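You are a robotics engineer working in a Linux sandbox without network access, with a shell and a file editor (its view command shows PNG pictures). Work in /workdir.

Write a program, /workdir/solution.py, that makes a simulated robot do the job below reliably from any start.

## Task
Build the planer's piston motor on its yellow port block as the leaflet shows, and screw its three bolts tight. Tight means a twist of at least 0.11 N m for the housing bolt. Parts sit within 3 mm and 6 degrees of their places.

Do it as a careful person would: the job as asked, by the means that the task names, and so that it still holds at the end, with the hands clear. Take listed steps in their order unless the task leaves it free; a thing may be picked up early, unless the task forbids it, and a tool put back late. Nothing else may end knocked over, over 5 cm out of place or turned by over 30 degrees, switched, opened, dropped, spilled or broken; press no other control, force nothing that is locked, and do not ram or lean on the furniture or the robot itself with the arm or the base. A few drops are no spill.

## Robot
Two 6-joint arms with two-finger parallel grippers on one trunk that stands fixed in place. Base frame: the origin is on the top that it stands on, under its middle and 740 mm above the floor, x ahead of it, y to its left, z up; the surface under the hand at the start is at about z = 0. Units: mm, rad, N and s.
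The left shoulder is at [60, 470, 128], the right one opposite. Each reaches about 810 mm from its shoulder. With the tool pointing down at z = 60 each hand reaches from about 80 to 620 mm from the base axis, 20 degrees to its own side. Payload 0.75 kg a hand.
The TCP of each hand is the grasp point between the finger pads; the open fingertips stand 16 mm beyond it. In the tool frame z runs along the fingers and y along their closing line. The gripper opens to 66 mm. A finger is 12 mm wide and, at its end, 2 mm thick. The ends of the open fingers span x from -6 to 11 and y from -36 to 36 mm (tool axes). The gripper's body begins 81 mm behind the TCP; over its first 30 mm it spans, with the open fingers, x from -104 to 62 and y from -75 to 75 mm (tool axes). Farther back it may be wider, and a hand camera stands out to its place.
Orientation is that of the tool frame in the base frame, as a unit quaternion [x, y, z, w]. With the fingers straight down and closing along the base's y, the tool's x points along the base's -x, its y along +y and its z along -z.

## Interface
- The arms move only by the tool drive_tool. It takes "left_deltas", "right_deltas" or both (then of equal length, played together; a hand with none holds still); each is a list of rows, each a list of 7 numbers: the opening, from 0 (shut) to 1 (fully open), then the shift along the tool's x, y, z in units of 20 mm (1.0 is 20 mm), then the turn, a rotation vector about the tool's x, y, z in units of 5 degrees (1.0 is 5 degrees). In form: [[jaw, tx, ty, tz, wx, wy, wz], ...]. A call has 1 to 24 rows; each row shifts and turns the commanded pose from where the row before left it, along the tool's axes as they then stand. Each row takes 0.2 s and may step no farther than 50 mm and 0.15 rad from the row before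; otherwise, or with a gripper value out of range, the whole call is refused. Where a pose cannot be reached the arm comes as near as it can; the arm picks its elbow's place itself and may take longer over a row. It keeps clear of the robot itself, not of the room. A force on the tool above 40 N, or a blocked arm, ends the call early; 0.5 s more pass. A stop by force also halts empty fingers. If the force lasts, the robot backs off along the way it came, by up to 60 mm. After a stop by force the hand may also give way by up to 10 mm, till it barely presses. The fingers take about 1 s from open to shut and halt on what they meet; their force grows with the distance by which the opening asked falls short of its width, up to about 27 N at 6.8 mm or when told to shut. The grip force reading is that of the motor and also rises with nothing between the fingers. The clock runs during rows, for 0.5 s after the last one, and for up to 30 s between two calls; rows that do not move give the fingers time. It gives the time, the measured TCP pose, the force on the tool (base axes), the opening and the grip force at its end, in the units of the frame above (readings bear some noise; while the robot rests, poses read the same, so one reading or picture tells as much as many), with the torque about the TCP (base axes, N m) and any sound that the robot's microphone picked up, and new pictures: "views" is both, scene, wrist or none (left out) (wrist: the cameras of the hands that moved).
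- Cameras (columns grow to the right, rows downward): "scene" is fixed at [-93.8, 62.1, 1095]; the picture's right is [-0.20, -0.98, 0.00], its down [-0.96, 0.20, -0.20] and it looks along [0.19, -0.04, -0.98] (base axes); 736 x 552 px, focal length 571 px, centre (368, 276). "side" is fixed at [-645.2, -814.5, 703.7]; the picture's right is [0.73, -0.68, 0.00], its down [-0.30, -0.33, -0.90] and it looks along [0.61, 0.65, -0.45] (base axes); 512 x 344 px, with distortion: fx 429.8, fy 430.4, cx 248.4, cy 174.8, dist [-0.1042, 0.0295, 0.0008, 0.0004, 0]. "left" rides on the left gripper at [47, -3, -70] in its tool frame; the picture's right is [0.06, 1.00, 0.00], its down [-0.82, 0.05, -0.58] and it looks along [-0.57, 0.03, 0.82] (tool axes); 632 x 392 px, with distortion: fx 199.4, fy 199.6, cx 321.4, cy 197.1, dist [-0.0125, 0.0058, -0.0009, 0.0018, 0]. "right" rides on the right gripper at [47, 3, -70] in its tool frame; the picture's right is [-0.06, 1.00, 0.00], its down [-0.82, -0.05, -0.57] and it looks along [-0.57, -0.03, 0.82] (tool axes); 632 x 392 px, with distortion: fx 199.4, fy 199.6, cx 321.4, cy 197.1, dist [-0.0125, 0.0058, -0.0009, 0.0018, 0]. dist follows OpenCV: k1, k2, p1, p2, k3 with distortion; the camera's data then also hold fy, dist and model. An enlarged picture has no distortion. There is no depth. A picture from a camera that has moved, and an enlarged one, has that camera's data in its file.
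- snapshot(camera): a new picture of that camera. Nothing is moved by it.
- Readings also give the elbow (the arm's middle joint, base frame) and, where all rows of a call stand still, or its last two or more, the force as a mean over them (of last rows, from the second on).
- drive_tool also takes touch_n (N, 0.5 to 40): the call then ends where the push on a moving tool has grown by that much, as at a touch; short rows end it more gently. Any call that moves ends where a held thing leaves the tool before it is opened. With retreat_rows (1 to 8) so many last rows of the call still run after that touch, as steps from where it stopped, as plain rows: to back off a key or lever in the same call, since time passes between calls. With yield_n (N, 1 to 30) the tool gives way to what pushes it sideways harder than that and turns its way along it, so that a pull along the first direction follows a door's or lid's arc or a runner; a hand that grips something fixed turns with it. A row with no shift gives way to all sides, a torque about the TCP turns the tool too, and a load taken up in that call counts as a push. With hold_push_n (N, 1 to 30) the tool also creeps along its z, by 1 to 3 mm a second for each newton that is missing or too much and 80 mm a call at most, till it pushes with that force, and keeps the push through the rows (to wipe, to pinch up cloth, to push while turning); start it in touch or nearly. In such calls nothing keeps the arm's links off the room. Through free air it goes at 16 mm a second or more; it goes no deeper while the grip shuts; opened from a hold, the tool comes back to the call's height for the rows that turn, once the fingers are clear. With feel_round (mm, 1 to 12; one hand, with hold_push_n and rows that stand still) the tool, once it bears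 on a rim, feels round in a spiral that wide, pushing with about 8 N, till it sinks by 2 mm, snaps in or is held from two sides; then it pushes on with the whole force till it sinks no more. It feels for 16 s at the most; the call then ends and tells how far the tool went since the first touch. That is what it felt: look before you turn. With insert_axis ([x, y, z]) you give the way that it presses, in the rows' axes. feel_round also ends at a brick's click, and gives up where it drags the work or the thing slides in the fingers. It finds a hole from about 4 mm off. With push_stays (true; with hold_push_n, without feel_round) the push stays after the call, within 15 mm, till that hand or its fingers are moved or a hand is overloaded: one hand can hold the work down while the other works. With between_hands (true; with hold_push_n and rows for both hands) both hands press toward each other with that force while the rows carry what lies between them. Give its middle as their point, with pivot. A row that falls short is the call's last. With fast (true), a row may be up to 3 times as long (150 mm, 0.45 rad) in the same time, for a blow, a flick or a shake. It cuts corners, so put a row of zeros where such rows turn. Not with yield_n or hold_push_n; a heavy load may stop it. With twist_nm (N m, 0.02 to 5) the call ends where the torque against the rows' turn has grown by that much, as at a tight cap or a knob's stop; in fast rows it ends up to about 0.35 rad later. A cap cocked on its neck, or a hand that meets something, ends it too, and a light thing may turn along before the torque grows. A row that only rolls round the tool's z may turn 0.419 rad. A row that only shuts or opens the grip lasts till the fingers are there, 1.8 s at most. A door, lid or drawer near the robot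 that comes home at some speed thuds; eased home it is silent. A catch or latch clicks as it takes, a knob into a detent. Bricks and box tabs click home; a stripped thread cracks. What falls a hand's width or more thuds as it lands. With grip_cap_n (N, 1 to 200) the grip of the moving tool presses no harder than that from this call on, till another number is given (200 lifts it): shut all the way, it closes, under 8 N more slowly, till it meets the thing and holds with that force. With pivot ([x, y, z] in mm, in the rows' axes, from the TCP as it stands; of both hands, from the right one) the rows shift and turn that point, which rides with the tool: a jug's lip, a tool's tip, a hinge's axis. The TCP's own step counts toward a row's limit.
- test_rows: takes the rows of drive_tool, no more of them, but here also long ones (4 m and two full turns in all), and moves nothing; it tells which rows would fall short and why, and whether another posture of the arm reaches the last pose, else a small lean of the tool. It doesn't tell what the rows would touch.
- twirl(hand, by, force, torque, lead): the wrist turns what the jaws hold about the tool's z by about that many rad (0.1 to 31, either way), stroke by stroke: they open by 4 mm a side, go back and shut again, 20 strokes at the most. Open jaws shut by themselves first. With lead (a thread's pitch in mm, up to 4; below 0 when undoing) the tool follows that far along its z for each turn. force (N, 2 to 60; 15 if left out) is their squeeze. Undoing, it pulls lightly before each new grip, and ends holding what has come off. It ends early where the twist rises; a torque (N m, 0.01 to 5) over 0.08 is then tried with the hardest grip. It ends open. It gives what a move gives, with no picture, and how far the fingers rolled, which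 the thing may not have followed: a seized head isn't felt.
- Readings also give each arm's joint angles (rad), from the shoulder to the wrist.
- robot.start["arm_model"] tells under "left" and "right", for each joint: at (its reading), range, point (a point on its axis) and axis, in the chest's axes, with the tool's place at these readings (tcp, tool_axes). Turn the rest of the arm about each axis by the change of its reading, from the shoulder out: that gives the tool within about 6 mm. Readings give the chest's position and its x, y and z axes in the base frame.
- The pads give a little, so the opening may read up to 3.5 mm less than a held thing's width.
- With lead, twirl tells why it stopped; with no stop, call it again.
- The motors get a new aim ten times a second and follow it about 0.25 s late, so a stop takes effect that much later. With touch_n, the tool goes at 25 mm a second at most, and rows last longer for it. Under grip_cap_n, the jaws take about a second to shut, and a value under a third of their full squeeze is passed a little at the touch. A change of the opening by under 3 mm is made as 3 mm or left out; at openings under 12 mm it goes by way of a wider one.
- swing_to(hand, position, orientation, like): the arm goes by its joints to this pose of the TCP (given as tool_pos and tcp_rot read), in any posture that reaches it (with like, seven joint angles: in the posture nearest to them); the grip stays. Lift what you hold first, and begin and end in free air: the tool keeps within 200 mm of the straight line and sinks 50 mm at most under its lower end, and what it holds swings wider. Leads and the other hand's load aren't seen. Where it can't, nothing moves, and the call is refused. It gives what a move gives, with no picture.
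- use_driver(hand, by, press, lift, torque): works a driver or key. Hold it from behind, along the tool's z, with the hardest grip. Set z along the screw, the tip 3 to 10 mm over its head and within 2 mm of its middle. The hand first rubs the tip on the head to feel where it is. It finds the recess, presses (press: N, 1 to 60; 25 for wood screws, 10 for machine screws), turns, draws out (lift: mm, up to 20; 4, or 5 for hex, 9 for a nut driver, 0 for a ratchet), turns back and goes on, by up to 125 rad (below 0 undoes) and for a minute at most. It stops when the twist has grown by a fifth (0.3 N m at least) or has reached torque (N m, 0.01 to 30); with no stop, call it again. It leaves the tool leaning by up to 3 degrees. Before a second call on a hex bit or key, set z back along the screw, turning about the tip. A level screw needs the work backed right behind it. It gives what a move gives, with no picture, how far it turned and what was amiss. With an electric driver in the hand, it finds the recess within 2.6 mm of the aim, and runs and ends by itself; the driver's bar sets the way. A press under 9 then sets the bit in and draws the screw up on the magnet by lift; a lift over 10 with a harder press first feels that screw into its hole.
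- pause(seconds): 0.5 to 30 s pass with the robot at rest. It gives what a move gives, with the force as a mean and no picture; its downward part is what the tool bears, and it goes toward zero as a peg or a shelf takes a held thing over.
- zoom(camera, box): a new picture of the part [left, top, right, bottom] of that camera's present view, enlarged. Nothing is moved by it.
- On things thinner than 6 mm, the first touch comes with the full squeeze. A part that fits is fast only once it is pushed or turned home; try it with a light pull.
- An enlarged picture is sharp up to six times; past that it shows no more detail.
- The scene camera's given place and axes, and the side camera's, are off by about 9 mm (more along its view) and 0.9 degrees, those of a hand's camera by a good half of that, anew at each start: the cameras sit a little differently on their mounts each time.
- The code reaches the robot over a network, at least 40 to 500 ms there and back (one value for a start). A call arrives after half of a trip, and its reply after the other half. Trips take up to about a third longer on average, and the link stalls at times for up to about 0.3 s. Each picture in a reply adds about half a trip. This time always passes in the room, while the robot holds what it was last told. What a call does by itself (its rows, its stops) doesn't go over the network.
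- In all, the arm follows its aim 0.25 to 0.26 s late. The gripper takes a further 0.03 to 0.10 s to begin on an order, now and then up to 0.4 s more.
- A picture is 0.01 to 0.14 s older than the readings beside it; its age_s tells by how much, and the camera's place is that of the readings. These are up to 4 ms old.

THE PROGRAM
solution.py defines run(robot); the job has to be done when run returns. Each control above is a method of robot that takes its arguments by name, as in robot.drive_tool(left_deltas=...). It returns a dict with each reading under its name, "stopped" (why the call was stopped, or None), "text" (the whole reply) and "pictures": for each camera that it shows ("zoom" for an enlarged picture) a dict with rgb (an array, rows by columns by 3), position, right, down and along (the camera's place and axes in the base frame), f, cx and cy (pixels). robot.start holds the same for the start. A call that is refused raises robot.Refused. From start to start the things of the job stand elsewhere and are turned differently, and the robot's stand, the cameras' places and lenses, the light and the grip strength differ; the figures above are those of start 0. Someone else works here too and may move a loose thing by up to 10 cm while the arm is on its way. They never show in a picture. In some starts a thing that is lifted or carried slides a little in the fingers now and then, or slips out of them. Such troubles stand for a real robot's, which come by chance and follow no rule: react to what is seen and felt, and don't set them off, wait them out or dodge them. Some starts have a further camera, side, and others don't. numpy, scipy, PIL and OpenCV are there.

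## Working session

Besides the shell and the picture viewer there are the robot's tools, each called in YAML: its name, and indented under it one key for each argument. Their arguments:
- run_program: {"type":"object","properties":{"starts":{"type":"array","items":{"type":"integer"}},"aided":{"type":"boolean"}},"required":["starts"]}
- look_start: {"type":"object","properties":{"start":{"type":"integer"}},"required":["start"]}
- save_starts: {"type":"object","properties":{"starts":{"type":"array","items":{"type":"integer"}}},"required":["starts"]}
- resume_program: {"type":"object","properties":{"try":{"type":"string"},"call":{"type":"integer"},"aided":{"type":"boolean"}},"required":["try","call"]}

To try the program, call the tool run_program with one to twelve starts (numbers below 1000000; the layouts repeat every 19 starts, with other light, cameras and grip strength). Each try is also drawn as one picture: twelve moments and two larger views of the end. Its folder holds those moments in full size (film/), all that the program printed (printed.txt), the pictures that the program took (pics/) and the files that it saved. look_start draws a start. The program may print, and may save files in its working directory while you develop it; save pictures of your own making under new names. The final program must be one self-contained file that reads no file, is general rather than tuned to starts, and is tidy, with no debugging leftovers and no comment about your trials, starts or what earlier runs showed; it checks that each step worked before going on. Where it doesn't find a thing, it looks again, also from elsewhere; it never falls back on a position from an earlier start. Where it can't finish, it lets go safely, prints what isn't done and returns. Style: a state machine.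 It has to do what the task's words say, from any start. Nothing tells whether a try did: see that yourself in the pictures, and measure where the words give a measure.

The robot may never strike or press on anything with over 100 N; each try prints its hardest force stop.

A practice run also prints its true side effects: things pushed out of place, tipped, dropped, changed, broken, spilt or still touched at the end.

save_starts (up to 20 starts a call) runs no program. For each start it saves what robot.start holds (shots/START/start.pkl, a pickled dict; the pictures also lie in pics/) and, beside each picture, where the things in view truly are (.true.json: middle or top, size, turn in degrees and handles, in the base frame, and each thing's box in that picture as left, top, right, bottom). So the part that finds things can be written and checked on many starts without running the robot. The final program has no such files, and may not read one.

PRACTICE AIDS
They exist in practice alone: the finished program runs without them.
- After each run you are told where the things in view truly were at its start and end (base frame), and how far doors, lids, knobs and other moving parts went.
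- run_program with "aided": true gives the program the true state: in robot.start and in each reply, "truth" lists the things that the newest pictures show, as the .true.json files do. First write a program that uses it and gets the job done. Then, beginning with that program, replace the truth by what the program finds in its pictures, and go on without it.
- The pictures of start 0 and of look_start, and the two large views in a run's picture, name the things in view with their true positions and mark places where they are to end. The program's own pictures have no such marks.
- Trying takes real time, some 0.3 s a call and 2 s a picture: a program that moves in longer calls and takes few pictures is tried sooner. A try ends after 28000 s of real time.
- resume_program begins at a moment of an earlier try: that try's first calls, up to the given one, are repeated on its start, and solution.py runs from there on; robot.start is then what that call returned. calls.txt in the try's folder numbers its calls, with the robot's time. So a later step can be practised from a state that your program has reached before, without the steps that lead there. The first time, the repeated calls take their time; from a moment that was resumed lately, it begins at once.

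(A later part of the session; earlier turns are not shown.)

```bash
cd /workdir; cat src/60_hands.py
```

```text
# ------------------------------------------------------------------------------------- handling

# For each part: the height of the fingertips above its foot, its width there, and the tool's lean.
GRIPS = {VALVE: (-1.0, 59, 0), BARREL: (24.0, 60, 0), GUIDE: (1.0, 28.5, 0), RETAINER: (-2.0, 60, 0),
         PISTON: (41.0, 13.5, 0), SHAFT: (90.0, 16, 0), THRUST: (-1.5, 59, 0),
         HOUSING: (83.0, 31, 9 * DEG), BOLT: (93.2, 13, 12 * DEG)}
# For a rod that has fallen over: where along it the fingers take it, its width there, and the light
# squeeze and the height of the bob under which it swings upright.
SIDE_GRIPS = {PISTON: (47.0, 14, 1, 140), SHAFT: (99.0, 16, 4, 40), BOLT: (89.5, 17, 1, 80)}
# Where else a fallen rod can be taken to get it out of a cramped place, and its widths there, best first.
MAKESHIFTS = {PISTON: [(26, 12), (9, 12), (47, 14)], SHAFT: [(53, 19), (72, 16), (35, 14.5), (95, 16), (8, 10)],
              BOLT: [(62, 8), (42, 8), (89.5, 17), (22, 8)]}
PAD = 1.5
TIPS = UP * TIP
CRUISE = 125.0
HOVER = 240.0
BENCH = (-20, -400, 450, 400)


def patch(xs, ys, z):
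    """Points that cover a level rectangle, at most 9 mm apart."""
    xs, ys = (np.linspace(low, high, int((high - low) / 9) + 2) for low, high in (xs, ys))
    return [(x, y, z) for x in xs for y in ys]


def hand_points(width):
    """Points on the outside of a gripper, its cameras and its wrist, in the tool frame."""
    fingers = [(x, sign * (width / 2 + out), TIP - back) for back in range(0, 80, 5) for sign in (-1, 1)
               for x in np.linspace(-2.5 - 0.35 * back, 8 + 0.25 * back, 4)
               for out in (0.1 * back, min(1.6 + 0.48 * back, 26))]
    body = patch((-28, 28), (-75, 75), -79) + patch((-104, -36), (-24, 24), -79) + patch((36, 62), (-10, 10), -66)
    wrist = [(x, y, z) for x, y in ring(42, 10) for z in (-150, -195, -240)]
    return np.array(fingers + body + wrist)


def split(area, size):
    """An area (x0, y0, x1, y1), cut into pieces no larger than `size`."""
    xs, ys = (np.linspace(area[i], area[i + 2], int((area[i + 2] - area[i]) / size) + 2) for i in (0, 1))
    return [(x0, y0, x1, y1) for x0, x1 in zip(xs, xs[1:]) for y0, y1 in zip(ys, ys[1:])]


@dataclasses.dataclass
class Hold:
    """A way to take a part at a station on its axis. The fingertips reach `past` the axis, and `aside` of it.

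    A `makeshift` hold only serves to lay the part down elsewhere.
    """

    thing: Thing
    station: float
    width: float
    heading: float
    lean: float
    awkwardness: float = 0.0
    past: float = 0.0
    aside: float = 0.0
    makeshift: bool = False

    @property
    def opening(self):
        return min(OPENING, self.width + (6 if self.makeshift else 9 if self.past else 12))

    def tool(self, above=0.0):
        point, bottom = apply(self.thing.pose, UP * self.station), self.thing.shape.bottom(self.thing.pose)
        point[2] = above + (max(point[2], bottom + 0.3) if bottom < RAIL_TOP / 2 else point[2])
        return pointing_down(point, self.heading, self.lean) @ pose((self.aside - PAD, 0, self.past - TIP))


def side_holds(thing, heading, lean, toll):
    """The ways to take a fallen rod with the fingers beside it, or a piston with them at its ends."""
    ways = [Hold(thing, *SIDE_GRIPS[thing.shape][:2], heading, lean, 30 * abs(lean) + toll, 4.5 - 3 * abs(lean))]
    for rank, (station, width) in enumerate(MAKESHIFTS[thing.shape]):
        ways += [Hold(thing, station, width, heading, lean, 30 * abs(lean) + toll + 8 * rank, past, makeshift=True)
                 for past, toll in ((2.5 - 2 * abs(lean), 80), (-0.14 * width, 130))]
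    if thing.shape is PISTON:
        ways += [Hold(thing, PISTON.height / 2, PISTON.height, heading + np.pi / 2, lean, 100 + 8 * abs(aside), 2,
                      aside, makeshift=True) for aside in (-5, -1, 3)]
    return ways


def holds(thing, headings):
    """The ways to take a thing: at one of the headings if it stands, else with the fingers beside its tilt."""
    (station, width, lean), tilt = GRIPS[thing.shape], tilt_of(thing.pose)
    if tilt < 12 * DEG:
        return [Hold(thing, station, width, heading, lean) for heading in headings]
    ways, uphill = [], azimuth_of(thing.pose)
    for heading, sign in ((uphill, 1), (uphill + np.pi, -1)):
        for lean in np.arange(-33, 34, 11) * DEG:
            slant = lean + sign * tilt
            if thing.shape in RODS and is_fallen(thing.pose):
                ways += side_holds(thing, heading, lean, 60 * (sign > 0))
            elif abs(slant) < 22 * DEG:
                ways.append(Hold(thing, station, width, heading, lean, 25 * abs(slant) + 20 * (slant < -0.2)))
    return ways


class Hands(Sight):
    """Moves the hands among the things, looks for parts and takes hold of them."""

    def __init__(self, robot):
        super().__init__(robot)
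        self.arm, self.misses = self.arms[0], []
        self.block, self.tray, self.stand = self.fixtures = [Thing(shape) for shape in (BLOCK, TRAY, STAND)]

    def frontier(self, height, thing=None):
        """How far ahead the air is free at a height. The leaflet leans back behind the work."""
        feet = [other.middle[0] + min(other.shape.radius, 60) for other in (self.block, thing) if other in self.things]
        return max(feet, default=BENCH[2] - 150) + 25 + 0.55 * height

    def crowding(self, tool, width, thing):
        """How much a hand at a thing lacks of room from all else. The fingertips need least of it."""
        local = hand_points(width)
        points, scale = apply(tool, local), np.interp(TIP - local[:, 2], [8, 50], [4, 1])
        rooms = [points[:, 2] + 2, self.frontier(points[:, 2], thing) - points[:, 0], np.hypot(*points[:, :2].T) - 30]
        rooms += [np.maximum(gaps, points[:, 2] - top) for gaps, top in self.obstacles(points, thing)]
        rooms = (scale * rooms).min(axis=1)
        return (np.maximum(10 - rooms, 0) ** 2 / 2 + 40 * np.clip(2 - rooms, 0, 4)).sum()

    def headroom(self, arm, tool):
        """The least height at which a tool pose, with the arm's load, is well above everything."""
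        points = hand_points(arm.width)
        if arm.load:
            skin = arm.load.shape.skin
            points = np.r_[points, apply(arm.grip, np.r_[skin, skin[::3] * [0.3, 0.3, 1]])]
        points = apply(tool, points)
        lifts = [top + 15 - points[gaps < 22, 2].min() for gaps, top in self.obstacles(points, arm.load)
                 if gaps.min() < 22]
        return tool[2, 3] + max(0, CRUISE - points[:, 2].min(), *lifts)

    def travel(self, arm, target):
        """Carries the tool over everything on its way, and down to the target."""
        if arm.adrift or not arm.load:
            arm.settle()
        poses = [arm.tool(joints) for joints in [arm.joints] + arm.line(arm.joints, arm.joints_for(target), 25)]
        needs = np.array([self.headroom(arm, T) for T in poses])
        heights = np.minimum(np.maximum.accumulate(needs), np.maximum.accumulate(needs[::-1])[::-1])
        arm.move(*[raised(T, height - T[2, 3]) for T, height in zip(poses, heights)], target)

    def hover(self, arm, point, height, turn=0.0, back=0.0):
        """Faces a point from a height and from `back` short of it, as nearly as the hand comfortably can."""
        heading, shoulder = arm.bearing(point) + turn, arm.chain.points[0, :2]
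        place = point[:2] - ring(back, 1, heading)[0]
        place[0] = min(place[0], self.frontier(height) - 75)
        place *= max(1, 150 / np.linalg.norm(place))
        place = shoulder + ring(np.clip(distance_across(place, shoulder), 160, 495), 1, arm.bearing(place))[0]
        self.travel(arm, pointing_down((*place, height), heading))

    def park(self, arm):
        self.hover(arm, arm.chain.points[0] + [290, 0, 0], HOVER)

    def call_arm(self, point):
        """Makes the arm on that point's side the working one, with the other out of its way."""
        arm = min(self.arms, key=lambda arm: distance_across(arm.chain.points[0], point) - 40 * (arm is self.arm))
        if arm is not self.arm:
            self.park(self.arm)
            self.arm = arm
        return arm

    def overlook(self, point, height, turn, back):
        """Brings an open hand over a point, and corrects its arm's offsets on the fixtures in view."""
        arm = self.call_arm(point)
        arm.jaw = 1.0
        self.hover(arm, point, height, turn, back)
        view = self.picture(arm)
        for fixture in self.fixtures:
            if fixture in self.things and distance_across(fixture.middle, arm.tool()[:3, 3]) < 330:
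                self.observe(arm, view, fixture)
        return arm

    def confirm(self, thing, guess, least=0.33):
        """Looks at a guess from up to three sides. Tells whether two of them show the thing."""
        votes = []
        self.suppose(thing, guess)
        for turn in (0.3, -0.9, 1.4):
            height = np.clip(thing.middle[2] + 90 + thing.shape.radius, CRUISE + 20, HOVER)
            arm = self.overlook(thing.middle, height, turn, 30)
            view = self.picture(arm, thing.corners(25))
            fit = self.match(arm, self.blotted(arm, view, thing) if is_fallen(guess) else view, thing)
            votes.append(self.credit(view, thing, fit) > least)
            if votes[-1]:
                self.estimate.update(arm, thing, fit)
            if votes.count(votes[-1]) == 2:
                break
        self.forget(thing)
        return votes[-1]

    def rests_near(self, thing, guess):
        """Whether a thing is seen near a guess, where nothing else is. If so, it is known from now on."""
        shape = thing.shape
        if self.confirm(thing, guess) and shape.bottom(thing.pose) > -9 and not self.occupied(thing.pose, shape):
            self.things.append(thing)
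        return thing in self.things

    def comb(self, thing, area, floors, turn):
        """The likeliest poses of a thing, standing or fallen, in an area."""
        shape, ranked = thing.shape, []
        arm = self.overlook(np.reshape(area, (2, 2)).mean(axis=0), 235, turn, 35)
        view = self.blotted(arm, self.tile(arm, area, shape.radius)[0])
        camera = arm.as_camera()[0]
        for score, found in plan_search(view, camera, shape, floors, DEG * np.array(TILTS.get(shape, [0])), area, 5):
            for T in self.rests(shape, found, camera[:3, 3]) if shape in RODS else [found]:
                ends = [T, T @ pose(2 * shape.middle, DOWN)] if is_fallen(T) else [T]
                merit, T = max((self.trial(arm, view, thing, end) for end in ends), key=lambda trial: trial[0])
                if merit:
                    ranked.append((merit + score / 12, T))
        return [T for _, T in sorted(ranked, key=lambda entry: -entry[0])[:3]]

    def seek(self, thing, floors, guesses=()):
        """Looks for a thing with the hands' cameras: at the guesses, round the first, then all over the bench."""
        areas, refuted = split(BENCH, 165), []
        searches = [(area, turn) for turn in (0, 1.3) for area in areas]
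        if any(self.rests_near(thing, guess) for guess in guesses):
            return
        if guesses:
            near = apply(guesses[0], thing.shape.middle)[:2]
            searches.sort(key=lambda search: distance_across(np.reshape(search[0], (2, 2)).mean(axis=0), near)
                          + 150 * search[1])
            searches[:0] = [((*(near - 100), *(near + 100)), turn) for turn in (0, -1.3)]
        for area, turn in searches:
            for T in self.comb(thing, area, floors, turn):
                middle = apply(T, thing.shape.middle)
                if sum(np.linalg.norm(middle - place) < 11 for place in refuted) < 2 and self.rests_near(thing, T):
                    return
                refuted.append(middle)
        raise Lost("the %s is nowhere to be seen" % thing.shape.name)

    def pinch(self, arm, target, width, turn_slack=0.02):
        """Shuts the fingers at a pose. Where they meet the thing too low or too high, tries again."""
        opening = arm.jaw * OPENING
        for _ in range(3):
            arm.steer(target, TIPS, [0.8, 0.8, 1.1, 0.012, 0.012, turn_slack])
            arm.set_jaw(0)
            excess = arm.width - width + 1
            if abs(excess) < 2.4:
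                return
            arm.set_jaw(opening)
            if excess < -6:
                break
            target = raised(target, 1.5 * np.sign(excess))
        raise Trouble("the fingers missed")

    def best_hold(self, arm, thing, headings):
        """The way to take a thing that leaves the hand most room and has not failed yet, and how awkward it is."""
        def cost(hold):
            tool = hold.tool()
            repeats = sum(np.abs(twist_between(miss, tool) / [5, 5, 3, 0.1, 0.1, 0.1]).max() < 1 for miss in self.misses)
            return hold.awkwardness + self.crowding(tool, hold.opening, thing) + arm.strain(tool) + 70 * repeats
        ways = sorted(((hold, cost(hold)) for hold in holds(thing, headings)), key=lambda way: way[1])
        ways = [way for way in ways if way[1] < 700]
        if not ways:
            raise Trouble("the %s cannot be taken as it lies" % thing.shape.name)
        return next((way for way in ways[:30] if arm.clears_body(way[0].tool())), ways[0])

    def grasp(self, arm, thing, headings):
        """Takes hold of a thing, looking at it three times on the way down. Gives the hold."""
        hold, cost = self.best_hold(arm, thing, headings)
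        self.misses.append(hold.tool())
        stage = 13 if cost > 40 or is_fallen(thing.pose) else 100
        tips = apply(hold.tool(), TIPS)[2]
        depth = apply(thing.pose, thing.shape.skin)[:, 2].max() - tips
        arm.jaw = hold.opening / OPENING
        self.travel(arm, hold.tool(max(depth + 45, CRUISE - tips)))
        self.spot(arm, thing, 35, [thing.rack] if thing.rack else [])
        arm.lower(hold.tool(depth + 9), 15, stage)
        self.spot(arm, thing, 12)
        arm.steer(hold.tool(depth + 4), TIPS, [1, 1, 2.5, 0.015, 0.015, 0.02])
        arm.lower(hold.tool(1), 8, stage)
        self.spot(arm, thing, 10)
        self.pinch(arm, hold.tool(), hold.width)
        grip = inv(arm.tool()) @ thing.pose
        grip[:3, :3] = rot(np.cross(grip[:3, 2], grip[:3, 2] * [1, 0, 1])) @ grip[:3, :3]
        grip[1, 3] -= apply(grip, UP * hold.station)[1]
        arm.grip, arm.load, arm.held_width, thing.holder = grip, thing, arm.width, arm
        self.misses.pop()
        return hold

    def dangle(self, arm):
        """Lifts a fallen rod by its top with a light grip, so that it swings down between the fingers."""
        station, _, squeeze, _ = SIDE_GRIPS[arm.load.shape]
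        pivot, tool = apply(arm.grip, UP * station), arm.tool()
        lifted = pointing_down(apply(tool, pivot) + UP * (station + 15), yaw_of(tool @ pose(rotation=DOWN)))
        with arm.light_grip(squeeze):
            arm.move(lifted @ pose(-pivot), pace=5, free=False)
        self.check_swing(arm, pivot)

    def straighten(self, arm, lean):
        """Lets a held rod swing further. The hand leans the way the rod does, and bobs to help its weight."""
        station, _, squeeze, height = SIDE_GRIPS[arm.load.shape]
        pivot, bearing = apply(arm.grip, UP * station), arm.bearing(self.block.middle)
        wrist, lean = (*arm.chain.points[0, :2] + ring(290, 1, bearing)[0], 420), np.clip(slant_of(arm.grip), -lean, lean)
        self.travel(arm, pointing_down(wrist, bearing + np.pi / 2, lean) @ pose(220 * UP))
        with arm.light_grip(squeeze):
            arm.bob(height)
        self.check_swing(arm, pivot)

    def lay_down(self, arm, clearings):
        """Lays the held rod on the handiest of some level places, where it misses the tray's rows of holes."""
        rod = arm.load
        T = upright(yaw=-azimuth_of(rod.pose)) @ pose(-rod.middle) @ rod.pose
        tools = [clearing @ upright(yaw=yaw) @ pose((0, 23, -rod.shape.bottom(T))) @ T @ inv(arm.grip)
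                 for clearing in clearings for yaw in np.arange(4) * np.pi / 2]
        tool = min(tools, key=lambda tool: self.crowding(tool, arm.width + 10, rod) + arm.strain(tool)
                   + 0.1 * distance_across(tool[:3, 3], arm.chain.points[0]))
        self.travel(arm, raised(tool, 20))
        self.look(arm, [self.tray], [self.tray])
        arm.move(tool, pace=4, free=False)
        self.let_go(arm, tool @ arm.grip)

    def let_go(self, arm, T):
        """Opens the fingers, expects the load to come to rest at T, and draws the hand off."""
        thing = arm.load
        arm.relax()
        arm.set_jaw(arm.width + 10)
        arm.load = None
        self.expect(thing, T, 0.8, 2.5, 0.015, 0.4 if thing.shape is BOLT else 0.04)
        depth = apply(T, thing.shape.skin)[:, 2].max() - apply(arm.tool(), TIPS)[2]
        arm.move(raised(arm.tool(), max(depth, 5) + 30), pace=8, free=False)
```

```bash
cd /workdir; cat dev/rot1.py; python3 dev/rot1.py | tail -70; cat dev/n.sh; cat dev/harness.py
```

```text
import glob,re,sys,os
for f in sorted(glob.glob('/workdir/runs/0[2-9][0-9]_start*/notes.txt')):
    L=open(f).read().split('\n'); on=False; out=[]
    for l in L:
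        if 'STATE fit drive shaft' in l: on=True
        elif 'STATE fetch thrust' in l: on=False
        if not on: continue
        m=re.search(r'fit retainer with its pistons f *\d+ sup (\S+) mer \S+ d \[([^\]]*)\] \[([^\]]*)\]',l)
        if m: out.append('(%s %+.0f)'%(m[1],float(m[3].split()[2])))
        m=re.search(r' h (enter|sink) z(7[01]|72|5\d) \[([^\]]*)\]',l)
        if m and (m[1]=='enter' or m[2][0]=='7'): out.append('%s%s:%.1f'%(m[1][0],m[2][0],float(m[3].split()[2])))
        if 'TROUBLE' in l: out.append('TROUBLE')
        if 'DROPPED' in l: out.append('DROP')
    if out: print(f.split('/')[3].replace('_start','/'),' '.join(out)[:230])
025/12 e5:35.0 s7:7.3 s7:0.1 e7:-12.5 e5:3.8 e5:-5.2 e5:-0.6
025/13 e5:37.7 s7:10.6 s7:1.0 e7:-9.2 e5:7.1 e5:-4.9 e5:-0.7
026/19 e5:40.2 s7:14.4 s7:2.6 e7:-5.8 e5:10.5 e5:-5.0 e5:-0.4
026/21 e5:37.4 s7:10.8 s7:2.8 e7:-7.6 e5:8.7 e5:-5.2 e5:-0.6
026/24 e5:37.9 s7:9.9 s7:1.6 e7:-10.3 e5:6.0 e5:-4.7 e5:-0.2
026/25 e5:37.0 s7:7.2 s7:-1.6 e7:-10.0 e5:6.3 e5:-4.9 e5:-0.2
026/27 e5:38.9 s7:10.4 s7:1.8 e7:-8.4 e5:7.9 e5:-5.3 e5:-0.9
027/28 (0.69 +0) (0.67 +0) s7:13.4 s7:4.6 (0.64 -0) e7:0.0 e5:16.3 (0.65 -0) e7:0.2 e5:16.5 (0.64 +0) e7:-1.1 e5:15.2 (0.65 -0) e7:2.2 e5:18.5 (0.63 +0) e7:-2.6 e5:13.7 (0.67 +1) e7:0.3 e5:16.6 (0.63 +0) e7:-8.2 (0.60 +0) e5:-4.7 (0.61 -
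027/31 (0.69 +1) (0.67 -0) s7:10.0 s7:0.1 (0.61 -0) e7:-0.1 e5:16.2 (0.61 +0) e7:0.8 e5:17.1 (0.61 +0) e7:-1.1 e5:15.2 (0.62 -0) e7:0.8 e5:17.1 (0.60 +0) e7:-7.2 (0.59 -0) e5:-4.8 (0.59 -0) (0.58 +0)
027/32 (0.70 +0) (0.69 -0) s7:9.4 s7:1.6 (0.66 -0) e7:-0.4 e5:15.9 (0.66 +0) e7:0.1 e5:16.4 (0.66 +0) e7:-4.2 (0.63 +1) e5:-3.8 (0.62 +1) (0.61 +0)
027/33 (0.68 +1) (0.65 +0) s7:9.6 s7:0.3 (0.62 +0) e7:0.1 e5:16.4 (0.61 -0) e7:0.5 e5:16.8 (0.60 -0) e7:-1.0 e5:15.3 (0.63 -0) e7:2.5 e5:18.8 (0.60 +0) e7:-7.0 (0.57 +0) e5:-4.9 (0.55 +0) (0.58 -0)
027/34 (0.72 +0) (0.71 +0) s7:11.7 s7:1.4 (0.67 -0) e7:0.2 e5:16.5 (0.68 +0) e7:1.3 e5:17.6 (0.67 -0) e7:-0.9 e5:15.4 (0.67 +0) e7:2.0 e5:18.3 (0.66 -0) e7:-9.9 (0.63 +0) e5:-5.0 (0.63 +0) (0.64 -0)
027/35 (0.69 +0) (0.68 -0) s7:12.3 s7:1.5 (0.63 -0) e7:0.1 e5:16.4 (0.64 -0) e7:0.4 e5:16.7 (0.09 +0) e7:-7.9 (0.12 -1) e5:1.6 e5:5.9 (0.65 +10) e5:-5.2 (0.64 +0) (0.61 -5) (0.62 -5) (0.62 -0)
028/1 (0.63 +0) (0.62 -0) s7:14.2 s7:3.2 (0.58 -0) e7:-1.0 e5:15.3 (0.57 +0) e7:0.3 e5:16.6 (0.59 +0) e7:-1.8 e5:14.5 (0.57 +0) e7:1.2 e5:17.5 (0.57 -0) e7:-6.7 (0.54 -0) e5:-5.3 (0.52 +0) (0.56 -0)
028/2 DROP TROUBLE (0.70 +0) (0.69 +0) s7:0.3 (0.67 +0) e7:-0.6 e5:15.8 (0.67 -1) e7:-0.6 e5:15.7 (0.69 -0) e7:0.3 e5:16.6 (0.72 +0) e7:-5.9 (0.69 -1) (0.68 -1) (0.62 +0)
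028/3 DROP TROUBLE (0.00 +0) TROUBLE (0.00 +0) TROUBLE (0.00 +0) TROUBLE (0.00 +0) TROUBLE (0.00 +0) TROUBLE (0.00 +0) TROUBLE (0.00 +0) TROUBLE (0.00 +0) TROUBLE
028/5 (0.60 -0) (0.58 -0) s7:11.2 s7:3.7 (0.54 +0) e7:-0.6 e5:15.7 (0.52 +0) e7:0.4 e5:16.7 (0.52 +0) e7:-1.9 e5:14.4 (0.53 +0) e7:1.6 e5:17.9 (0.53 -0) e7:-6.2 (0.51 +1) e5:-5.7 (0.49 +0) (0.48 -0)
028/6 DROP TROUBLE TROUBLE TROUBLE TROUBLE TROUBLE TROUBLE TROUBLE TROUBLE TROUBLE
031/1 DROP TROUBLE TROUBLE
037/0 DROP TROUBLE (0.66 -1) (0.63 +0) s7:8.4 s7:-1.4 (0.60 -0) e7:-1.4 e5:14.9 (0.61 -0) e7:-0.3 e5:15.9 (0.61 -0) e7:-6.4 (0.59 -0) (0.57 +0) (0.60 +0)
037/2 DROP TROUBLE TROUBLE TROUBLE TROUBLE TROUBLE
037/3 DROP TROUBLE (0.71 -0) (0.70 +0) s7:10.3 s7:1.2 (0.65 -0) e7:0.8 e5:17.1 (0.64 +0) e7:1.0 e5:17.3 (0.65 +0) e7:-0.3 e5:15.9 (0.64 -0) e7:1.5 e5:17.8 (0.64 +0) e7:-8.4 (0.63 +0) e5:-4.8 (0.63 +0) (0.63 +0)
037/4 DROP TROUBLE (0.66 +0) (0.67 +0) s7:10.0 s7:0.7 (0.65 +0) e7:-1.2 e5:15.1 (0.64 -0) e7:-10.5 (0.64 -0) e5:-4.3 (0.62 +0) (0.63 -0)
037/5 DROP TROUBLE (0.70 +0) (0.67 +0) s7:9.0 s7:0.7 (0.64 -0) e7:0.6 e5:16.9 (0.62 -0) e7:1.0 e5:17.3 (0.62 +0) e7:-0.5 e5:15.8 (0.62 -0) e7:-0.3 e5:16.0 (0.60 +0) e7:-5.5 (0.59 +1) e5:-4.9 (0.57 -0) (0.60 +0)
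040/0 (0.65 +0) (0.62 -0) s7:10.1 s7:0.9 (0.58 -0) e7:0.1 e5:16.4 (0.57 +0) e7:0.5 e5:16.8 (0.58 -0) e7:-1.3 e5:15.0 (0.56 +0) e7:1.4 e5:17.7 (0.59 -0) e7:-7.6 (0.56 +0) e5:2.4 (0.56 +1) (0.55 +11) (0.60 -5) (0.59 -6) (0.60 -0)
040/1 DROP TROUBLE DROP TROUBLE TROUBLE
040/3 (0.67 +1) (0.64 -0) s7:11.2 s7:1.9 (0.60 -0) e7:-0.5 e5:15.8 (0.60 +0) e7:0.8 e5:17.1 (0.59 -0) e7:-1.7 e5:14.6 (0.60 +0) e7:-5.7 (0.19 +2) (0.22 +6) (0.57 +15)
040/4 DROP TROUBLE DROP TROUBLE DROP TROUBLE TROUBLE
040/5 (0.71 -0) (0.71 +0) s7:7.4 s7:1.3 (0.66 -0) e7:-0.1 e5:16.2 (0.64 -0) e7:-0.2 e5:16.1 (0.66 +0) e7:-1.9 e5:14.4 (0.65 -0) e7:1.1 e5:17.4 (0.64 +13) e7:-6.1 (0.59 +0) e5:-3.4 (0.59 -0) (0.60 -11) (0.60 -2) (0.60 -0)
042/10 (0.70 -0) (0.71 +0) DROP TROUBLE (0.65 -0)
042/11 (0.71 -0) (0.70 -0) DROP TROUBLE (0.58 -0)
042/6 (0.72 +0) (0.71 -0) s7:7.2 s7:-0.1 (0.67 -0) e7:-0.3 e5:16.0 (0.66 +0) e7:0.7 e5:17.0 (0.67 +0) e7:-1.0 e5:15.3 (0.64 -0) e7:1.5 e5:17.8 (0.66 +0) e7:-9.0 (0.63 -0) e5:-5.0 (0.60 -0) (0.60 +0)
042/7 (0.69 +0) (0.69 +0) s7:7.8 s7:-0.2 (0.66 +0) e7:-0.4 e5:15.9 (0.66 -0) e7:0.4 e5:16.7 (0.65 +0) e7:-1.3 e5:15.0 (0.65 +0) e7:1.4 e5:17.7 (0.64 -0) e7:-8.7 (0.63 +0) e5:-4.7 (0.63 +0) (0.61 -0)
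042/8 (0.66 +0) (0.65 -0) DROP TROUBLE TROUBLE TROUBLE TROUBLE TROUBLE TROUBLE TROUBLE TROUBLE TROUBLE TROUBLE TROUBLE
042/9 (0.71 +0) (0.70 -0) DROP TROUBLE (0.59 +0)
043/38 (0.69 +0) (0.67 -0) s7:8.2 s7:0.7 (0.62 -0) e7:0.1 e5:16.4 (0.61 +0) e7:0.1 e5:16.4 (0.63 -0) e7:-0.8 e5:15.5 (0.61 +1) e7:0.9 e5:17.2 (0.62 -0) e7:-7.2 (0.60 -0) e5:-4.9 (0.58 +0) (0.57 +0)
043/39 (0.69 -0) (0.69 -0) s7:8.1 s7:0.4 (0.65 -0) e7:-0.4 e5:15.9 (0.65 -0) e7:-0.5 e5:15.8 (0.65 +0) e7:-2.1 e5:14.2 (0.64 +0) e7:1.9 e5:18.2 (0.66 +0) e7:-10.2 (0.64 -0) e5:-4.8 (0.63 +0) (0.63 +0)
043/40 (0.71 -0) (0.71 -0) s7:9.2 s7:0.7 (0.69 -0) e7:-0.5 e5:15.8 (0.67 -0) e7:0.7 e5:17.0 (0.67 +0) e7:-0.9 e5:15.4 (0.68 +1) e7:1.2 e5:17.5 (0.67 +0) e7:-6.2 (0.66 -0) (0.65 +0) (0.64 -0)
043/41 (0.68 +0) (0.66 -0) s7:7.2 s7:0.0 (0.62 +0) e7:-0.7 e5:15.7 (0.62 +0) e7:0.4 e5:16.7 (0.63 -0) e7:-1.3 e5:15.0 (0.60 -0) e7:1.9 e5:18.2 (0.61 +0) e7:-8.9 (0.60 -0) e5:-4.9 (0.58 +0) (0.58 +0)
043/42 (0.66 -0) (0.63 +0) s7:11.0 s7:2.1 (0.60 +0) e7:-0.3 e5:16.0 (0.61 -0) e7:0.2 e5:16.5 (0.57 +0) e7:-2.1 e5:14.2 (0.68 +1) e7:1.7 e5:18.0 (0.66 +0) e7:-1.6 e5:14.7 (0.67 +2) e7:2.2 e5:18.5 (0.67 +0) e7:-9.9 (0.66 -0) e5:-5.0 (0.65 
043/43 (0.66 -0) (0.63 -0) s7:8.8 s7:1.7 (0.59 +0) e7:1.7 e5:18.0 (0.59 -0) e7:0.7 e5:17.0 (0.58 -0) e7:1.6 e5:17.9 (0.58 -0) e7:-0.9 e5:15.4 (0.59 -0) e7:0.9 e5:17.2 (0.58 -0) e7:-7.9 (0.55 -0) (0.53 -0) (0.52 +0)
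043/44 (0.68 +0) (0.68 -0) s7:11.6 s7:3.0 (0.62 +0) e7:1.5 e5:17.8 (0.62 -0) e7:-0.2 e5:16.1 (0.61 -0) e7:1.2 e5:17.5 (0.61 -0) e7:-1.9 e5:14.4 (0.64 +0) e7:1.8 e5:18.1 (0.61 +0) e7:-5.9 (0.59 -0) e5:-4.8 (0.57 -0) (0.58 -0)
043/45 (0.71 +1) (0.69 +0) s7:7.4 s7:2.1 (0.64 +0) e7:1.5 e5:17.8 (0.64 -0) e7:1.0 e5:17.3 (0.65 -0) e7:2.0 e5:18.4 (0.64 -0) e7:-1.0 e5:15.3 (0.67 -2) e7:1.6 e5:17.9 (0.63 -0) e7:-8.7 (0.61 -0) e5:-4.9 (0.59 -0) (0.59 +0)
044/46 (0.68 +0) (0.68 +0) s7:7.5 s7:-1.5 (0.65 -0) e7:-0.9 e5:15.4 (0.66 -0) e7:-7.3 (0.65 +0) e5:-5.0 (0.64 +0) (0.64 +7) (0.64 +3) (0.65 +0) (0.64 -0)
044/47 (0.73 +0) (0.71 -0) s7:11.4 s7:2.8 (0.67 -0) e7:1.1 e5:17.4 (0.66 +0) e7:0.5 e5:16.8 (0.67 -0) e7:1.5 e5:17.8 (0.67 +0) e7:-0.6 e5:15.7 (0.67 -0) e7:0.6 e5:16.9 (0.66 +0) e7:-6.4 (0.65 -0) (0.63 +0) (0.62 +0)
044/8 (0.69 +1) (0.70 -0) DROP TROUBLE (0.63 +0)
044/9 (0.70 +1) (0.70 -0) DROP TROUBLE (0.67 -0)
045/0 (0.70 +1) (0.68 +0) s7:9.1 s7:0.0 (0.65 -0) e7:0.2 e5:16.5 (0.66 +0) e7:0.4 e5:16.7 (0.65 -0) e7:-1.2 e5:15.1 (0.66 +0) e7:1.6 e5:17.9 (0.65 +0) e7:-5.1 (0.62 +0) (0.62 +0) (0.61 +2) (0.60 +2) (0.60 +2) (0.60 +2) (0.62 +0)
045/1 (0.70 +0) (0.70 -0) s7:7.6 s7:1.3 (0.68 -0) e7:-0.1 e5:16.2 (0.67 -0) e7:1.2 e5:17.5 (0.66 +0) e7:-1.3 e5:15.0 (0.66 -0) e7:1.5 e5:17.8 (0.66 +0) e7:-7.8 (0.63 -0) (0.62 +0) (0.63 +0)
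045/10 (0.72 -0) (0.71 -0) s7:8.2 s7:0.4 (0.67 +0) e7:-0.4 e5:15.9 (0.19 -1) e7:-7.2 (0.18 -0) e5:-4.5 (0.18 -0) (0.18 -1)
045/11 (0.71 +0) (0.71 +0) s7:11.8 s7:2.2 (0.70 +0) e7:0.1 e5:16.4 (0.69 +0) e7:0.5 e5:16.8 (0.69 -0) e7:-1.0 e5:15.3 (0.70 -0) e7:2.1 e5:18.4 (0.68 +0) e7:-8.6 (0.68 +0) (0.66 +0) (0.66 -0)
045/2 (0.70 +0) (0.70 +0) s7:7.9 s7:0.4 (0.66 -0) e7:-2.1 e5:14.2 (0.65 +0) e7:-0.7 e5:15.6 (0.66 +0) e7:-7.6 (0.63 +0) e5:-4.9 (0.64 +0) (0.64 +5) (0.65 +4) (0.65 +1) (0.64 -0)
045/3 (0.72 +0) (0.71 +0) s7:7.5 s7:0.2 (0.66 -0) e7:-0.7 e5:15.6 (0.68 +0) e7:0.5 e5:16.8 (0.67 -0) e7:-1.5 e5:14.8 (0.67 -0) e7:1.5 e5:17.8 (0.68 +0) e7:-7.8 (0.65 -0) e5:-5.0 (0.63 +0) (0.67 -0)
045/4 (0.66 -0) (0.63 +0) s7:12.2 s7:2.2 (0.61 +0) e7:-0.1 e5:16.1 (0.63 +0) e7:0.1 e5:16.4 (0.61 +0) e7:-5.7 (0.58 +1) e5:-4.9 (0.58 +0) (0.57 +0)
045/5 (0.70 -0) (0.68 -0) s7:6.0 s7:0.3 (0.14 +2) e7:-3.8 (0.13 +2) e5:-5.0 (0.12 -1) TROUBLE (0.09 -3) (0.11 -4) s7:17.4 TROUBLE TROUBLE TROUBLE TROUBLE TROUBLE TROUBLE TROUBLE TROUBLE TROUBLE TROUBLE TROUBLE
045/6 (0.73 +0) (0.72 -0) s7:7.2 s7:0.4 (0.69 -0) e7:-0.3 e5:16.0 (0.70 +0) e7:0.3 e5:16.6 (0.71 -0) e7:-1.2 e5:15.1 (0.70 -0) e7:1.7 e5:18.0 (0.69 +0) e7:-4.8 (0.65 +0) e5:-4.9 (0.65 -0) (0.65 +0)
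045/7 (0.68 +0) (0.69 -0) s7:8.2 s7:-0.2 (0.66 +0) e7:0.1 e5:16.4 (0.66 +0) e7:0.1 e5:16.4 (0.67 -0) e7:-1.2 e5:15.1 (0.66 +0) e7:1.4 e5:17.7 (0.65 -0) e7:-8.4 (0.65 +0) e5:-5.2 (0.63 +0) (0.62 -0)
045/8 (0.67 +0) (0.65 +0) s7:7.5 s7:-0.2 (0.64 +0) e7:-0.3 e5:16.0 (0.64 -0) e7:0.5 e5:16.8 (0.62 +0) e7:-0.8 e5:15.5 (0.64 -0) e7:1.8 e5:18.1 (0.62 +0) e7:-6.9 (0.59 +0) e5:-2.1 e5:2.3 (0.60 +0) e5:-4.6 (0.57 +0) (0.59 -0)
045/9 (0.71 +1) (0.70 -0) s7:10.9 s7:1.2 (0.66 -0) e7:0.1 e5:16.4 (0.70 +1) e7:0.3 e5:16.6 (0.70 -0) e7:-1.0 e5:15.3 (0.70 +0) e7:1.7 e5:18.0 (0.69 -0) e7:-8.2 (0.67 +0) (0.67 -0) (0.66 +0)
#!/bin/bash
# n.sh RUN from to [egrep-pattern]
awk -v a=$2 -v b=$3 '{n=$1; gsub(/[][]/,"",n); if(n+0>=a && n+0<=b) print}' /workdir/runs/$1/notes.txt | grep -E "${4:-.}" | sed -E 's/ +/ /g; s/ cpu [0-9.]+//; s/\.0([],])/\1/g' | cut -c1-${W:-150}


# ======================= DEV HARNESS
import pickle, time, os, sys, io, traceback
np.set_printoptions(linewidth=200, suppress=True, precision=2)
CAP=[4800]; LOG=[]; FITS=[]; CALL=[0]; T0=time.time()
_note=open('notes.txt','a',buffering=1)
def note(*a): print('[%d]'%CALL[0],*a,file=_note)
TR={}
def log_truth(tr):
    for t in (tr['things'] if isinstance(tr,dict) else tr):
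        k=t.get('name'); v=[t.get(a) for a in('centre','yaw','tilt')]
        key=(k,str(v))
        if key not in TR: TR[key]=1; note('     truth',k,v)
class Rec:
    def __init__(s, robot): s.r=robot; s.start=robot.start; s.Refused=robot.Refused; s.tag=''; s.last=robot.start
    def __getattr__(s,n):
        f=getattr(s.r,n)
        def g(**k):
            CALL[0]+=1
            if n=='test_rows': return f(**k)
            if time.time()-T0>CAP[0]: raise TimeoutError('dev cap')
            o=f(**k)
            for c,p in (o.get('pictures') or {}).items(): p['call']=CALL[0]
            r={a:b for a,b in o.items() if a not in('pictures',)}
            if n=='zoom': r['cam']={a:b for a,b in o['pictures']['zoom'].items() if a!='rgb'}
            else:
                s.last=o
                if n in('drive_tool','swing_to') and not o.get('stopped'): r.pop('text',None)
            if o.get('stopped'): note(n,'STOPPED',o.get('stopped'))
            if o.get('truth'): log_truth(o['truth'])
            for a in o:
                if 'sound' in a or 'heard' in a: note('SOUND',a,o[a])
            LOG.append((CALL[0],n,s.tag,k,r))
            return o
        return g
_vi=View.__init__
def _view_init(self,p): _vi(self,p); self.call=p.get('call',0)
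View.__init__=_view_init
_locate=locate
def locate(view,shape,prior,doubt,others=(),**k):
    t=time.process_time(); f=_locate(view,shape,prior,doubt,others,**k); d=twist_between(prior,f.T)
    R=prior[:3,:3]
    FITS.append(dict(call=view.call,shape=shape.name,prior=prior,doubt=doubt,others=[(s.name,T) for s,T in others],T=f.T,support=f.support,merit=f.merit,mask=cv2.imencode('.png',view.mask)[1]))
    note('   fit %-16s f%4d sup %.2f mer %.2f d'%(shape.name,view.f,f.support,f.merit),d[:3]@R,np.degrees(d[3:]@R),'chi %.1f cpu %.2f'%(np.sqrt(d@np.linalg.solve(doubt,d)),time.process_time()-t))
    return f
class _P(pickle.Pickler):
    def persistent_id(s,o):
        if isinstance(o,Rec): return ('robot',0)
        if isinstance(o,Shape): return ('shape',o.name)
        if isinstance(o,type) and globals().get(o.__name__) is o: return ('class',o.__name__)
        if isinstance(o,np.ndarray) and o.ndim==3 and o.size>100000: return ('none',0)
def checkpoint(obj,name):
    with open('state_%04d_%s.pkl'%(CALL[0],name),'wb') as f: _P(f).dump(obj)
    if name.startswith('check'): dump()
def restore(path,robot):
    class U(pickle.Unpickler):
        def persistent_load(s,i):
            if i[0]=='robot': return robot
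            if i[0]=='none': return None
            if i[0]=='class': return globals()[i[1]]
            return [v for v in globals().values() if isinstance(v,Shape) and v.name==i[1]][0]
    CALL[0]=int(os.path.basename(path).split('_')[1])
    return U(open(path,'rb')).load()
def dump():
    pickle.dump((LOG,FITS),open('log.pkl','wb'))
def run(robot):
    cv2.setNumThreads(1)
    rob=Rec(robot)
    try: dev_main(rob)
    except Exception: traceback.print_exc(limit=-4,file=sys.stdout); note(traceback.format_exc())
    finally: dump(); print('calls',CALL[0],'wall %.0f cpu %.0f'%(time.time()-T0,time.process_time()))
_follow=Arm.follow
def follow(self,path,free=True):
    q0=self.joints; _follow(self,path,free); J=self.chain.forward(self.joints)[1]; e=self.joints-path[-1]
    note('  mv',self.name[0],'n',len(path),'dq',np.round(1000*(path[-1]-q0)).astype(int),'mm',np.round(J[:3]@e,1),'tcp',np.round(self.tool()[:3,3],1),'' if free else 'contact')
Arm.follow=follow
START=int(os.getcwd().split('start')[-1].split('_')[0])
def _state(name):
    f=getattr(Job,name)
    def g(self):
        left=self.steps+self.untightened; st=left[0] if left else None
        note('STATE',name,st and st.part.shape.name,len(self.steps),'t=%.0f'%self.robot.last['time'])
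        try: r=f(self)
        except Exception as e:
            note('TROUBLE',name,st and st.part.shape.name,len(self.steps),repr(e)[:200]); self.next='recover'; checkpoint(self,'trouble%d'%len(self.steps)); dump(); raise
        finally:
            if name=='check':
                e=twist_between(st.place(),st.part.pose); note('PLACED',st.part.shape.name,e[:3],e[3:]/DEG)
        if name=='fetch': note('GRASPED',st.part.shape.name,self.arm.width,self.arm.grip[:3,3],rotvec(self.arm.grip[:3,:3]@DOWN)/DEG)
        if name in('survey','measure'):
            for t in self.things: note('   at',t.shape.name,t.pose[:3,3],'%.1f'%(yaw_of(t.pose)/DEG))
        if name in('check','measure','tighten','fetch'): self.next=r.__name__; checkpoint(self,'%s%d'%(name,len(self.steps)))
        return r
    g.__name__=name; setattr(Job,name,g)
for _n in 'survey measure fetch shift hang fit check start_thread tighten recover find give_up finish'.split(): _state(_n)
_height=Fitter.height
def _h(self,step,level):
    h=_height(self,step,level); c=sys._getframe(1).f_code.co_name
    if c in('enter','insert','sink','tighten') and (CALL[0],id(level))!=getattr(self,'_l',0): note(' h',c,'z%.0f'%level.position()[2],step.part.pose[:3,3]-level.position(),'F',self.robot.last[self.arm.name+'_force']); self._l=(CALL[0],id(level))
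    return h
Fitter.height=_h
_cg=Sight.check_grip
def _cg2(self,arm,view):
    g=arm.grip; _cg(self,arm,view); d=twist_between(g,arm.grip)
    if np.abs(d[:3]).max()>1.5 or np.abs(d[3:]).max()>0.03: note('SLID',arm.load.shape.name,d[:3],d[3:]/DEG)
Sight.check_grip=_cg2
_roll=Arm.roll
def _roll2(self,a,p,**k):
    r=_roll(self,a,p,**k); note(' roll %.2f'%a,'q %.2f'%self.joints[5],'twist',self.twist,'w',self.width,'STOP' if r else ''); return r
Arm.roll=_roll2
_confirm=Hands.confirm
MERITS=[]
_match=Sight.match
def _match2(self,eye,view,thing):
    f=_match(self,eye,view,thing); MERITS.append((thing,f.merit*min(1,f.count/120))); return f
Sight.match=_match2
def _confirm2(self,thing,guess,*a):
    MERITS.clear(); r=_confirm(self,thing,guess,*a); note('CONFIRM',thing.shape.name,r,np.array([m for t,m in MERITS if t is thing]),apply(guess,thing.shape.middle),'%.0f'%(tilt_of(guess)/DEG),'->',thing.middle,'%.0f'%(tilt_of(thing.pose)/DEG)); return r
Hands.confirm=_confirm2
_comb=Hands.comb
def _comb2(self,thing,area,floors,turn):
    r=_comb(self,thing,area,floors,turn); note('COMB',np.round(area),turn,[np.round(apply(T,thing.shape.middle)).tolist() for T in r]); return r
Hands.comb=_comb2
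_cs=Sight.check_swing
def _cs2(self,arm,pivot):
    _cs(self,arm,pivot); p=arm.load; note('SWUNG',p.shape.name,'tilt %.0f slant %.0f'%(tilt_of(p.pose)/DEG,slant_of(arm.grip)/DEG),p.middle,'w',arm.width,'pivot',apply(inv(arm.grip),pivot))
Sight.check_swing=_cs2
_bh=Hands.best_hold
def _bh2(self,arm,thing,headings):
    c=CALL[0]; h,cost=_bh(self,arm,thing,headings); note('HOLD',thing.shape.name,'%.0f/%.0f/%.1f'%(h.station,h.width,h.past),'cost %.0f crowd %.0f'%(cost,self.crowding(h.tool(),h.opening,thing)),'head %.0f lean %.0f'%(h.heading/DEG,h.lean/DEG),h.tool()[:3,3],'tests',CALL[0]-c); return h,cost
Hands.best_hold=_bh2
def resume(rob,run,name):
    import glob
    job=restore(sorted(glob.glob('/workdir/runs/%s/state_*_%s.pkl'%(run,name)))[0],rob); return job
def dev_main(rob):
    job=Job(rob); job.run(job.survey)
```

```bash
cd /workdir; grep -n "STATE fit drive" runs/045_start5/notes.txt runs/045_start10/notes.txt; W=170 dev/n.sh 045_start5 462 500 | head -90
```

```text
runs/045_start5/notes.txt:838:[462] STATE fit drive shaft 6 t=805
runs/045_start5/notes.txt:917:[504] STATE fit drive shaft 6 t=882
runs/045_start10/notes.txt:1094:[614] STATE fit drive shaft 6 t=1006
[462] mv r n 5 dq [ 0 -41 -89 0 130 0] mm [0.1 0.9 0.1] tcp [ 246.4 -162.5 152.4] contact
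[462] GRASPED drive shaft 15.2 [ 1.3 0.5 109.48] [-0.01 0.61 61.85]
[462] STATE fit drive shaft 6 t=805
[463] mv r n 15 dq [ 247 496 -991 -6 490 55] mm [ 0.6 -2.1 6.8] tcp [206.8 0.4 237.7] 
[464] fit drive shaft f 453 sup 0.52 mer 0.52 d [0.12 0.36 0.85] [ 0.58 -0.18 0. ] chi 1.0
[464] fit drive shaft f 453 sup 0.52 mer 0.52 d [0.11 0.37 0.97] [ 0.62 -0.18 0.04] chi 0.4
[464] fit port block f 453 sup 0.84 mer 0.84 d [-1.09 -2.38 -1.4 ] [-0.35 0.09 0.02] chi 0.9
[464] fit cylinder barrel f 453 sup 0.51 mer 0.51 d [-0.15 0.12 -0.16] [ 0.23 -0.11 0. ] chi 1.0
[464] fit retainer with its pistons f 453 sup 0.70 mer 0.70 d [ 0.07 -0.32 0.02] [ 0.02 0. -0.06] chi 0.5
[465] mv r n 4 dq [ 3 10 67 1 -47 4] mm [ 0.1 0.1 -2.1] tcp [206.6 3.4 212.1] 
[465] h insert z102 [-0.14 0.02 1.98] F [-2.8, -5.3, -4.5]
[466] fit drive shaft f 456 sup 0.55 mer 0.55 d [-0.07 -0.03 0.18] [ 0.02 0.03 -0. ] chi 0.2
[466] fit drive shaft f 456 sup 0.55 mer 0.55 d [-0.07 -0.03 0.19] [ 0.02 0.03 -0. ] chi 0.1
[466] fit port block f 456 sup 0.84 mer 0.83 d [-0.07 -0.36 -0.21] [ 0.01 0.03 -0.08] chi 1.0
[466] fit cylinder barrel f 456 sup 0.49 mer 0.48 d [ 0. 0.13 -0.41] [ 0.37 -0.14 0.01] chi 1.3
[466] fit retainer with its pistons f 456 sup 0.68 mer 0.68 d [-0.02 -0.08 0.29] [ 0. -0.01 -0.19] chi 0.4
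[467] mv r n 3 dq [ 1 -11 48 -2 -39 1] mm [-0.1 0.8 -4.4] tcp [206.4 4.2 199.1] contact
[467] h enter z101 [ -0.09 0.41 -10.83] F [1.3, 4.9, 0.2]
[467] h insert z71 [-0.1 0.3 19.57] F [1.3, 4.9, 0.2]
[468] mv r n 2 dq [ -1 -12 48 1 -41 0] mm [-0.1 1. -5.3] tcp [206.5 4.5 185.5] contact
[468] h sink z71 [-0.34 0.65 6.01] F [2.1, 7, 1.2]
[469] mv r n 1 dq [ 0 -10 27 -2 -22 0] mm [ 0.1 0.7 -2.7] tcp [206.6 4.1 179.8] contact
[469] h sink z71 [-0.04 0.47 0.28] F [1.2, 3.3, 1]
[470] mv r n 1 dq [ 0 0 -7 0 8 0] mm [0.4 1.1 1.3] tcp [206.9 4.9 183.3] 
[471] mv r n 1 dq [0 0 4 0 2 0] mm [0.3 0.7 0.1] tcp [206.9 4.4 182.1] 
[472] mv r n 1 dq [0 0 0 1 4 0] mm [0.2 0.6 0.1] tcp [206.8 4.4 182.2] 
[473] mv r n 1 dq [0 0 0 0 3 0] mm [-1. 1.1 0.3] tcp [205.6 4.9 182.4] 
[474] mv r n 1 dq [ 0 0 0 -4 4 0] mm [-0.4 0.9 -0. ] tcp [205.8 4.7 182.4] 
[475] mv r n 1 dq [ 0 0 0 -3 4 0] mm [-0.3 0.3 0.2] tcp [206. 4.1 182.6] 
[476] fit drive shaft f 451 sup 0.44 mer 0.43 d [-1.12 -1.67 1.58] [-0.9 0.55 -0.03] chi 1.5
[476] fit drive shaft f 451 sup 0.44 mer 0.44 d [-1.1 -1.66 1.72] [-0.85 0.53 -0.16] chi 0.8
[476] SLID drive shaft [ 1.94 0.53 -1.58] [-0.24 1.03 0.02]
[476] fit port block f 451 sup 0.79 mer 0.79 d [0.07 0.24 0.28] [ 0.08 0. -0.07] chi 0.7
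[476] fit cylinder barrel f 451 sup 0.32 mer 0.32 d [-0.09 -0.09 0.09] [0.01 0.01 0. ] chi 0.4
[476] fit retainer with its pistons f 451 sup 0.14 mer 0.13 d [ 0.34 -0.09 0.27] [-0.01 0.12 1.62] chi 1.6
[477] mv r n 1 dq [ 0 -21 41 -3 -40 0] mm [-0.3 1. 1.9] tcp [206.1 4.2 182.3] 
[478] mv r n 1 dq [ 0 0 6 -3 -2 0] mm [-0.3 1.2 1.4] tcp [206.1 4.5 181.8] 
[479] mv r n 1 dq [ 0 0 4 -3 2 0] mm [-0.4 0.5 1.2] tcp [205.9 3.7 181.7] 
[480] mv r n 1 dq [ 0 0 4 -2 -1 0] mm [-0.1 0.6 1. ] tcp [206.1 3.7 181.5] 
[481] mv r n 1 dq [ 0 0 0 -2 3 0] mm [-0.1 0.6 0. ] tcp [206.1 3.7 181.5] 
[482] mv r n 1 dq [ 0 0 0 -2 3 0] mm [-0.2 0.6 0. ] tcp [206. 3.6 181.5] 
[483] mv r n 1 dq [ 0 0 0 -2 2 0] mm [-0.3 0.2 0. ] tcp [205.8 3.3 181.5] 
[484] mv r n 4 dq [ -2 3 28 2 -28 2] mm [-0.4 0.8 2.8] tcp [206.1 4.1 174.2] contact
[484] h enter z71 [ 0.04 1.51 -3.8 ] F [1.5, 3.2, 2.3]
[484] h insert z59 [-0.42 0.99 8.15] F [1.5, 3.2, 2.3]
[485] mv r n 2 dq [-3 7 6 2 -5 -1] mm [-0.8 0.3 5.1] tcp [206.2 4.1 174.1] contact
[485] h sink z59 [-0.31 1.07 8.03] F [-1.4, -1.6, 1.8]
[486] mv r n 1 dq [ 0 0 18 -2 -15 0] mm [-0. 0.9 5.5] tcp [206.4 4.2 173.9] 
[487] mv r n 1 dq [ 0 11 0 -1 5 0] mm [-0.3 -0. 5.4] tcp [206.1 3.7 173.8] 
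[488] mv r n 1 dq [ 0 11 0 -1 1 0] mm [-0.3 -0.3 5.5] tcp [205.9 3.5 173.9] 
[489] mv r n 1 dq [ 0 11 0 -1 0 0] mm [-0.2 -0.6 5.3] tcp [206. 3.2 173.7] 
[490] mv r n 1 dq [ 0 11 0 0 -1 0] mm [-0. -0.2 5.2] tcp [206.1 3.6 173.6] 
[491] mv r n 1 dq [ 0 10 0 0 0 0] mm [-0. 0. 5.1] tcp [206.3 4. 173.5] 
[492] mv r n 1 dq [ 0 10 0 0 2 0] mm [-0.2 -0.5 5.1] tcp [206. 3.5 173.6] 
[493] fit drive shaft f 435 sup 0.39 mer 0.38 d [0.52 0.12 0.95] [-0.35 -0.07 0.07] chi 1.2
[493] fit drive shaft f 435 sup 0.38 mer 0.38 d [ 0.35 -0.2 0.92] [-0.55 0.03 0.27] chi 0.6
[493] fit port block f 435 sup 0.81 mer 0.81 d [ 0.07 0.45 -0.03] [0.08 0.01 0. ] chi 0.7
[493] fit cylinder barrel f 435 sup 0.49 mer 0.49 d [-0.07 -0.09 0.09] [-0. 0. 0.] chi 0.4
[493] fit retainer with its pistons f 435 sup 0.13 mer 0.12 d [ 0.4 0.06 -0.01] [-0. 0.07 2.09] chi 1.6
[494] mv r n 1 dq [ 0 0 19 1 -18 0] mm [1. 2.4 5.2] tcp [206.8 5.5 172.7] 
[495] mv r n 1 dq [ 0 0 17 2 -3 0] mm [0.5 2.5 4.5] tcp [206.3 5.6 172. ] 
[496] mv r n 1 dq [ 0 9 0 0 12 0] mm [ 0.1 -0.8 0.9] tcp [205.8 3. 168.6] 
[497] mv r n 1 dq [-5 0 0 9 -3 0] mm [-0.3 1.1 -0.3] tcp [206.4 4.4 168.3] 
[498] mv r n 1 dq [ 0 0 0 -2 5 0] mm [-0.2 0.7 0. ] tcp [206.3 4. 168.3] 
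[499] mv r n 1 dq [ 0 0 0 -2 3 0] mm [-0.3 0.4 0.2] tcp [206.2 3.7 168.5] 
[500] mv r n 1 dq [ 0 0 0 -2 2 0] mm [-0.3 0.4 0. ] tcp [206.2 3.6 168.5] 
```

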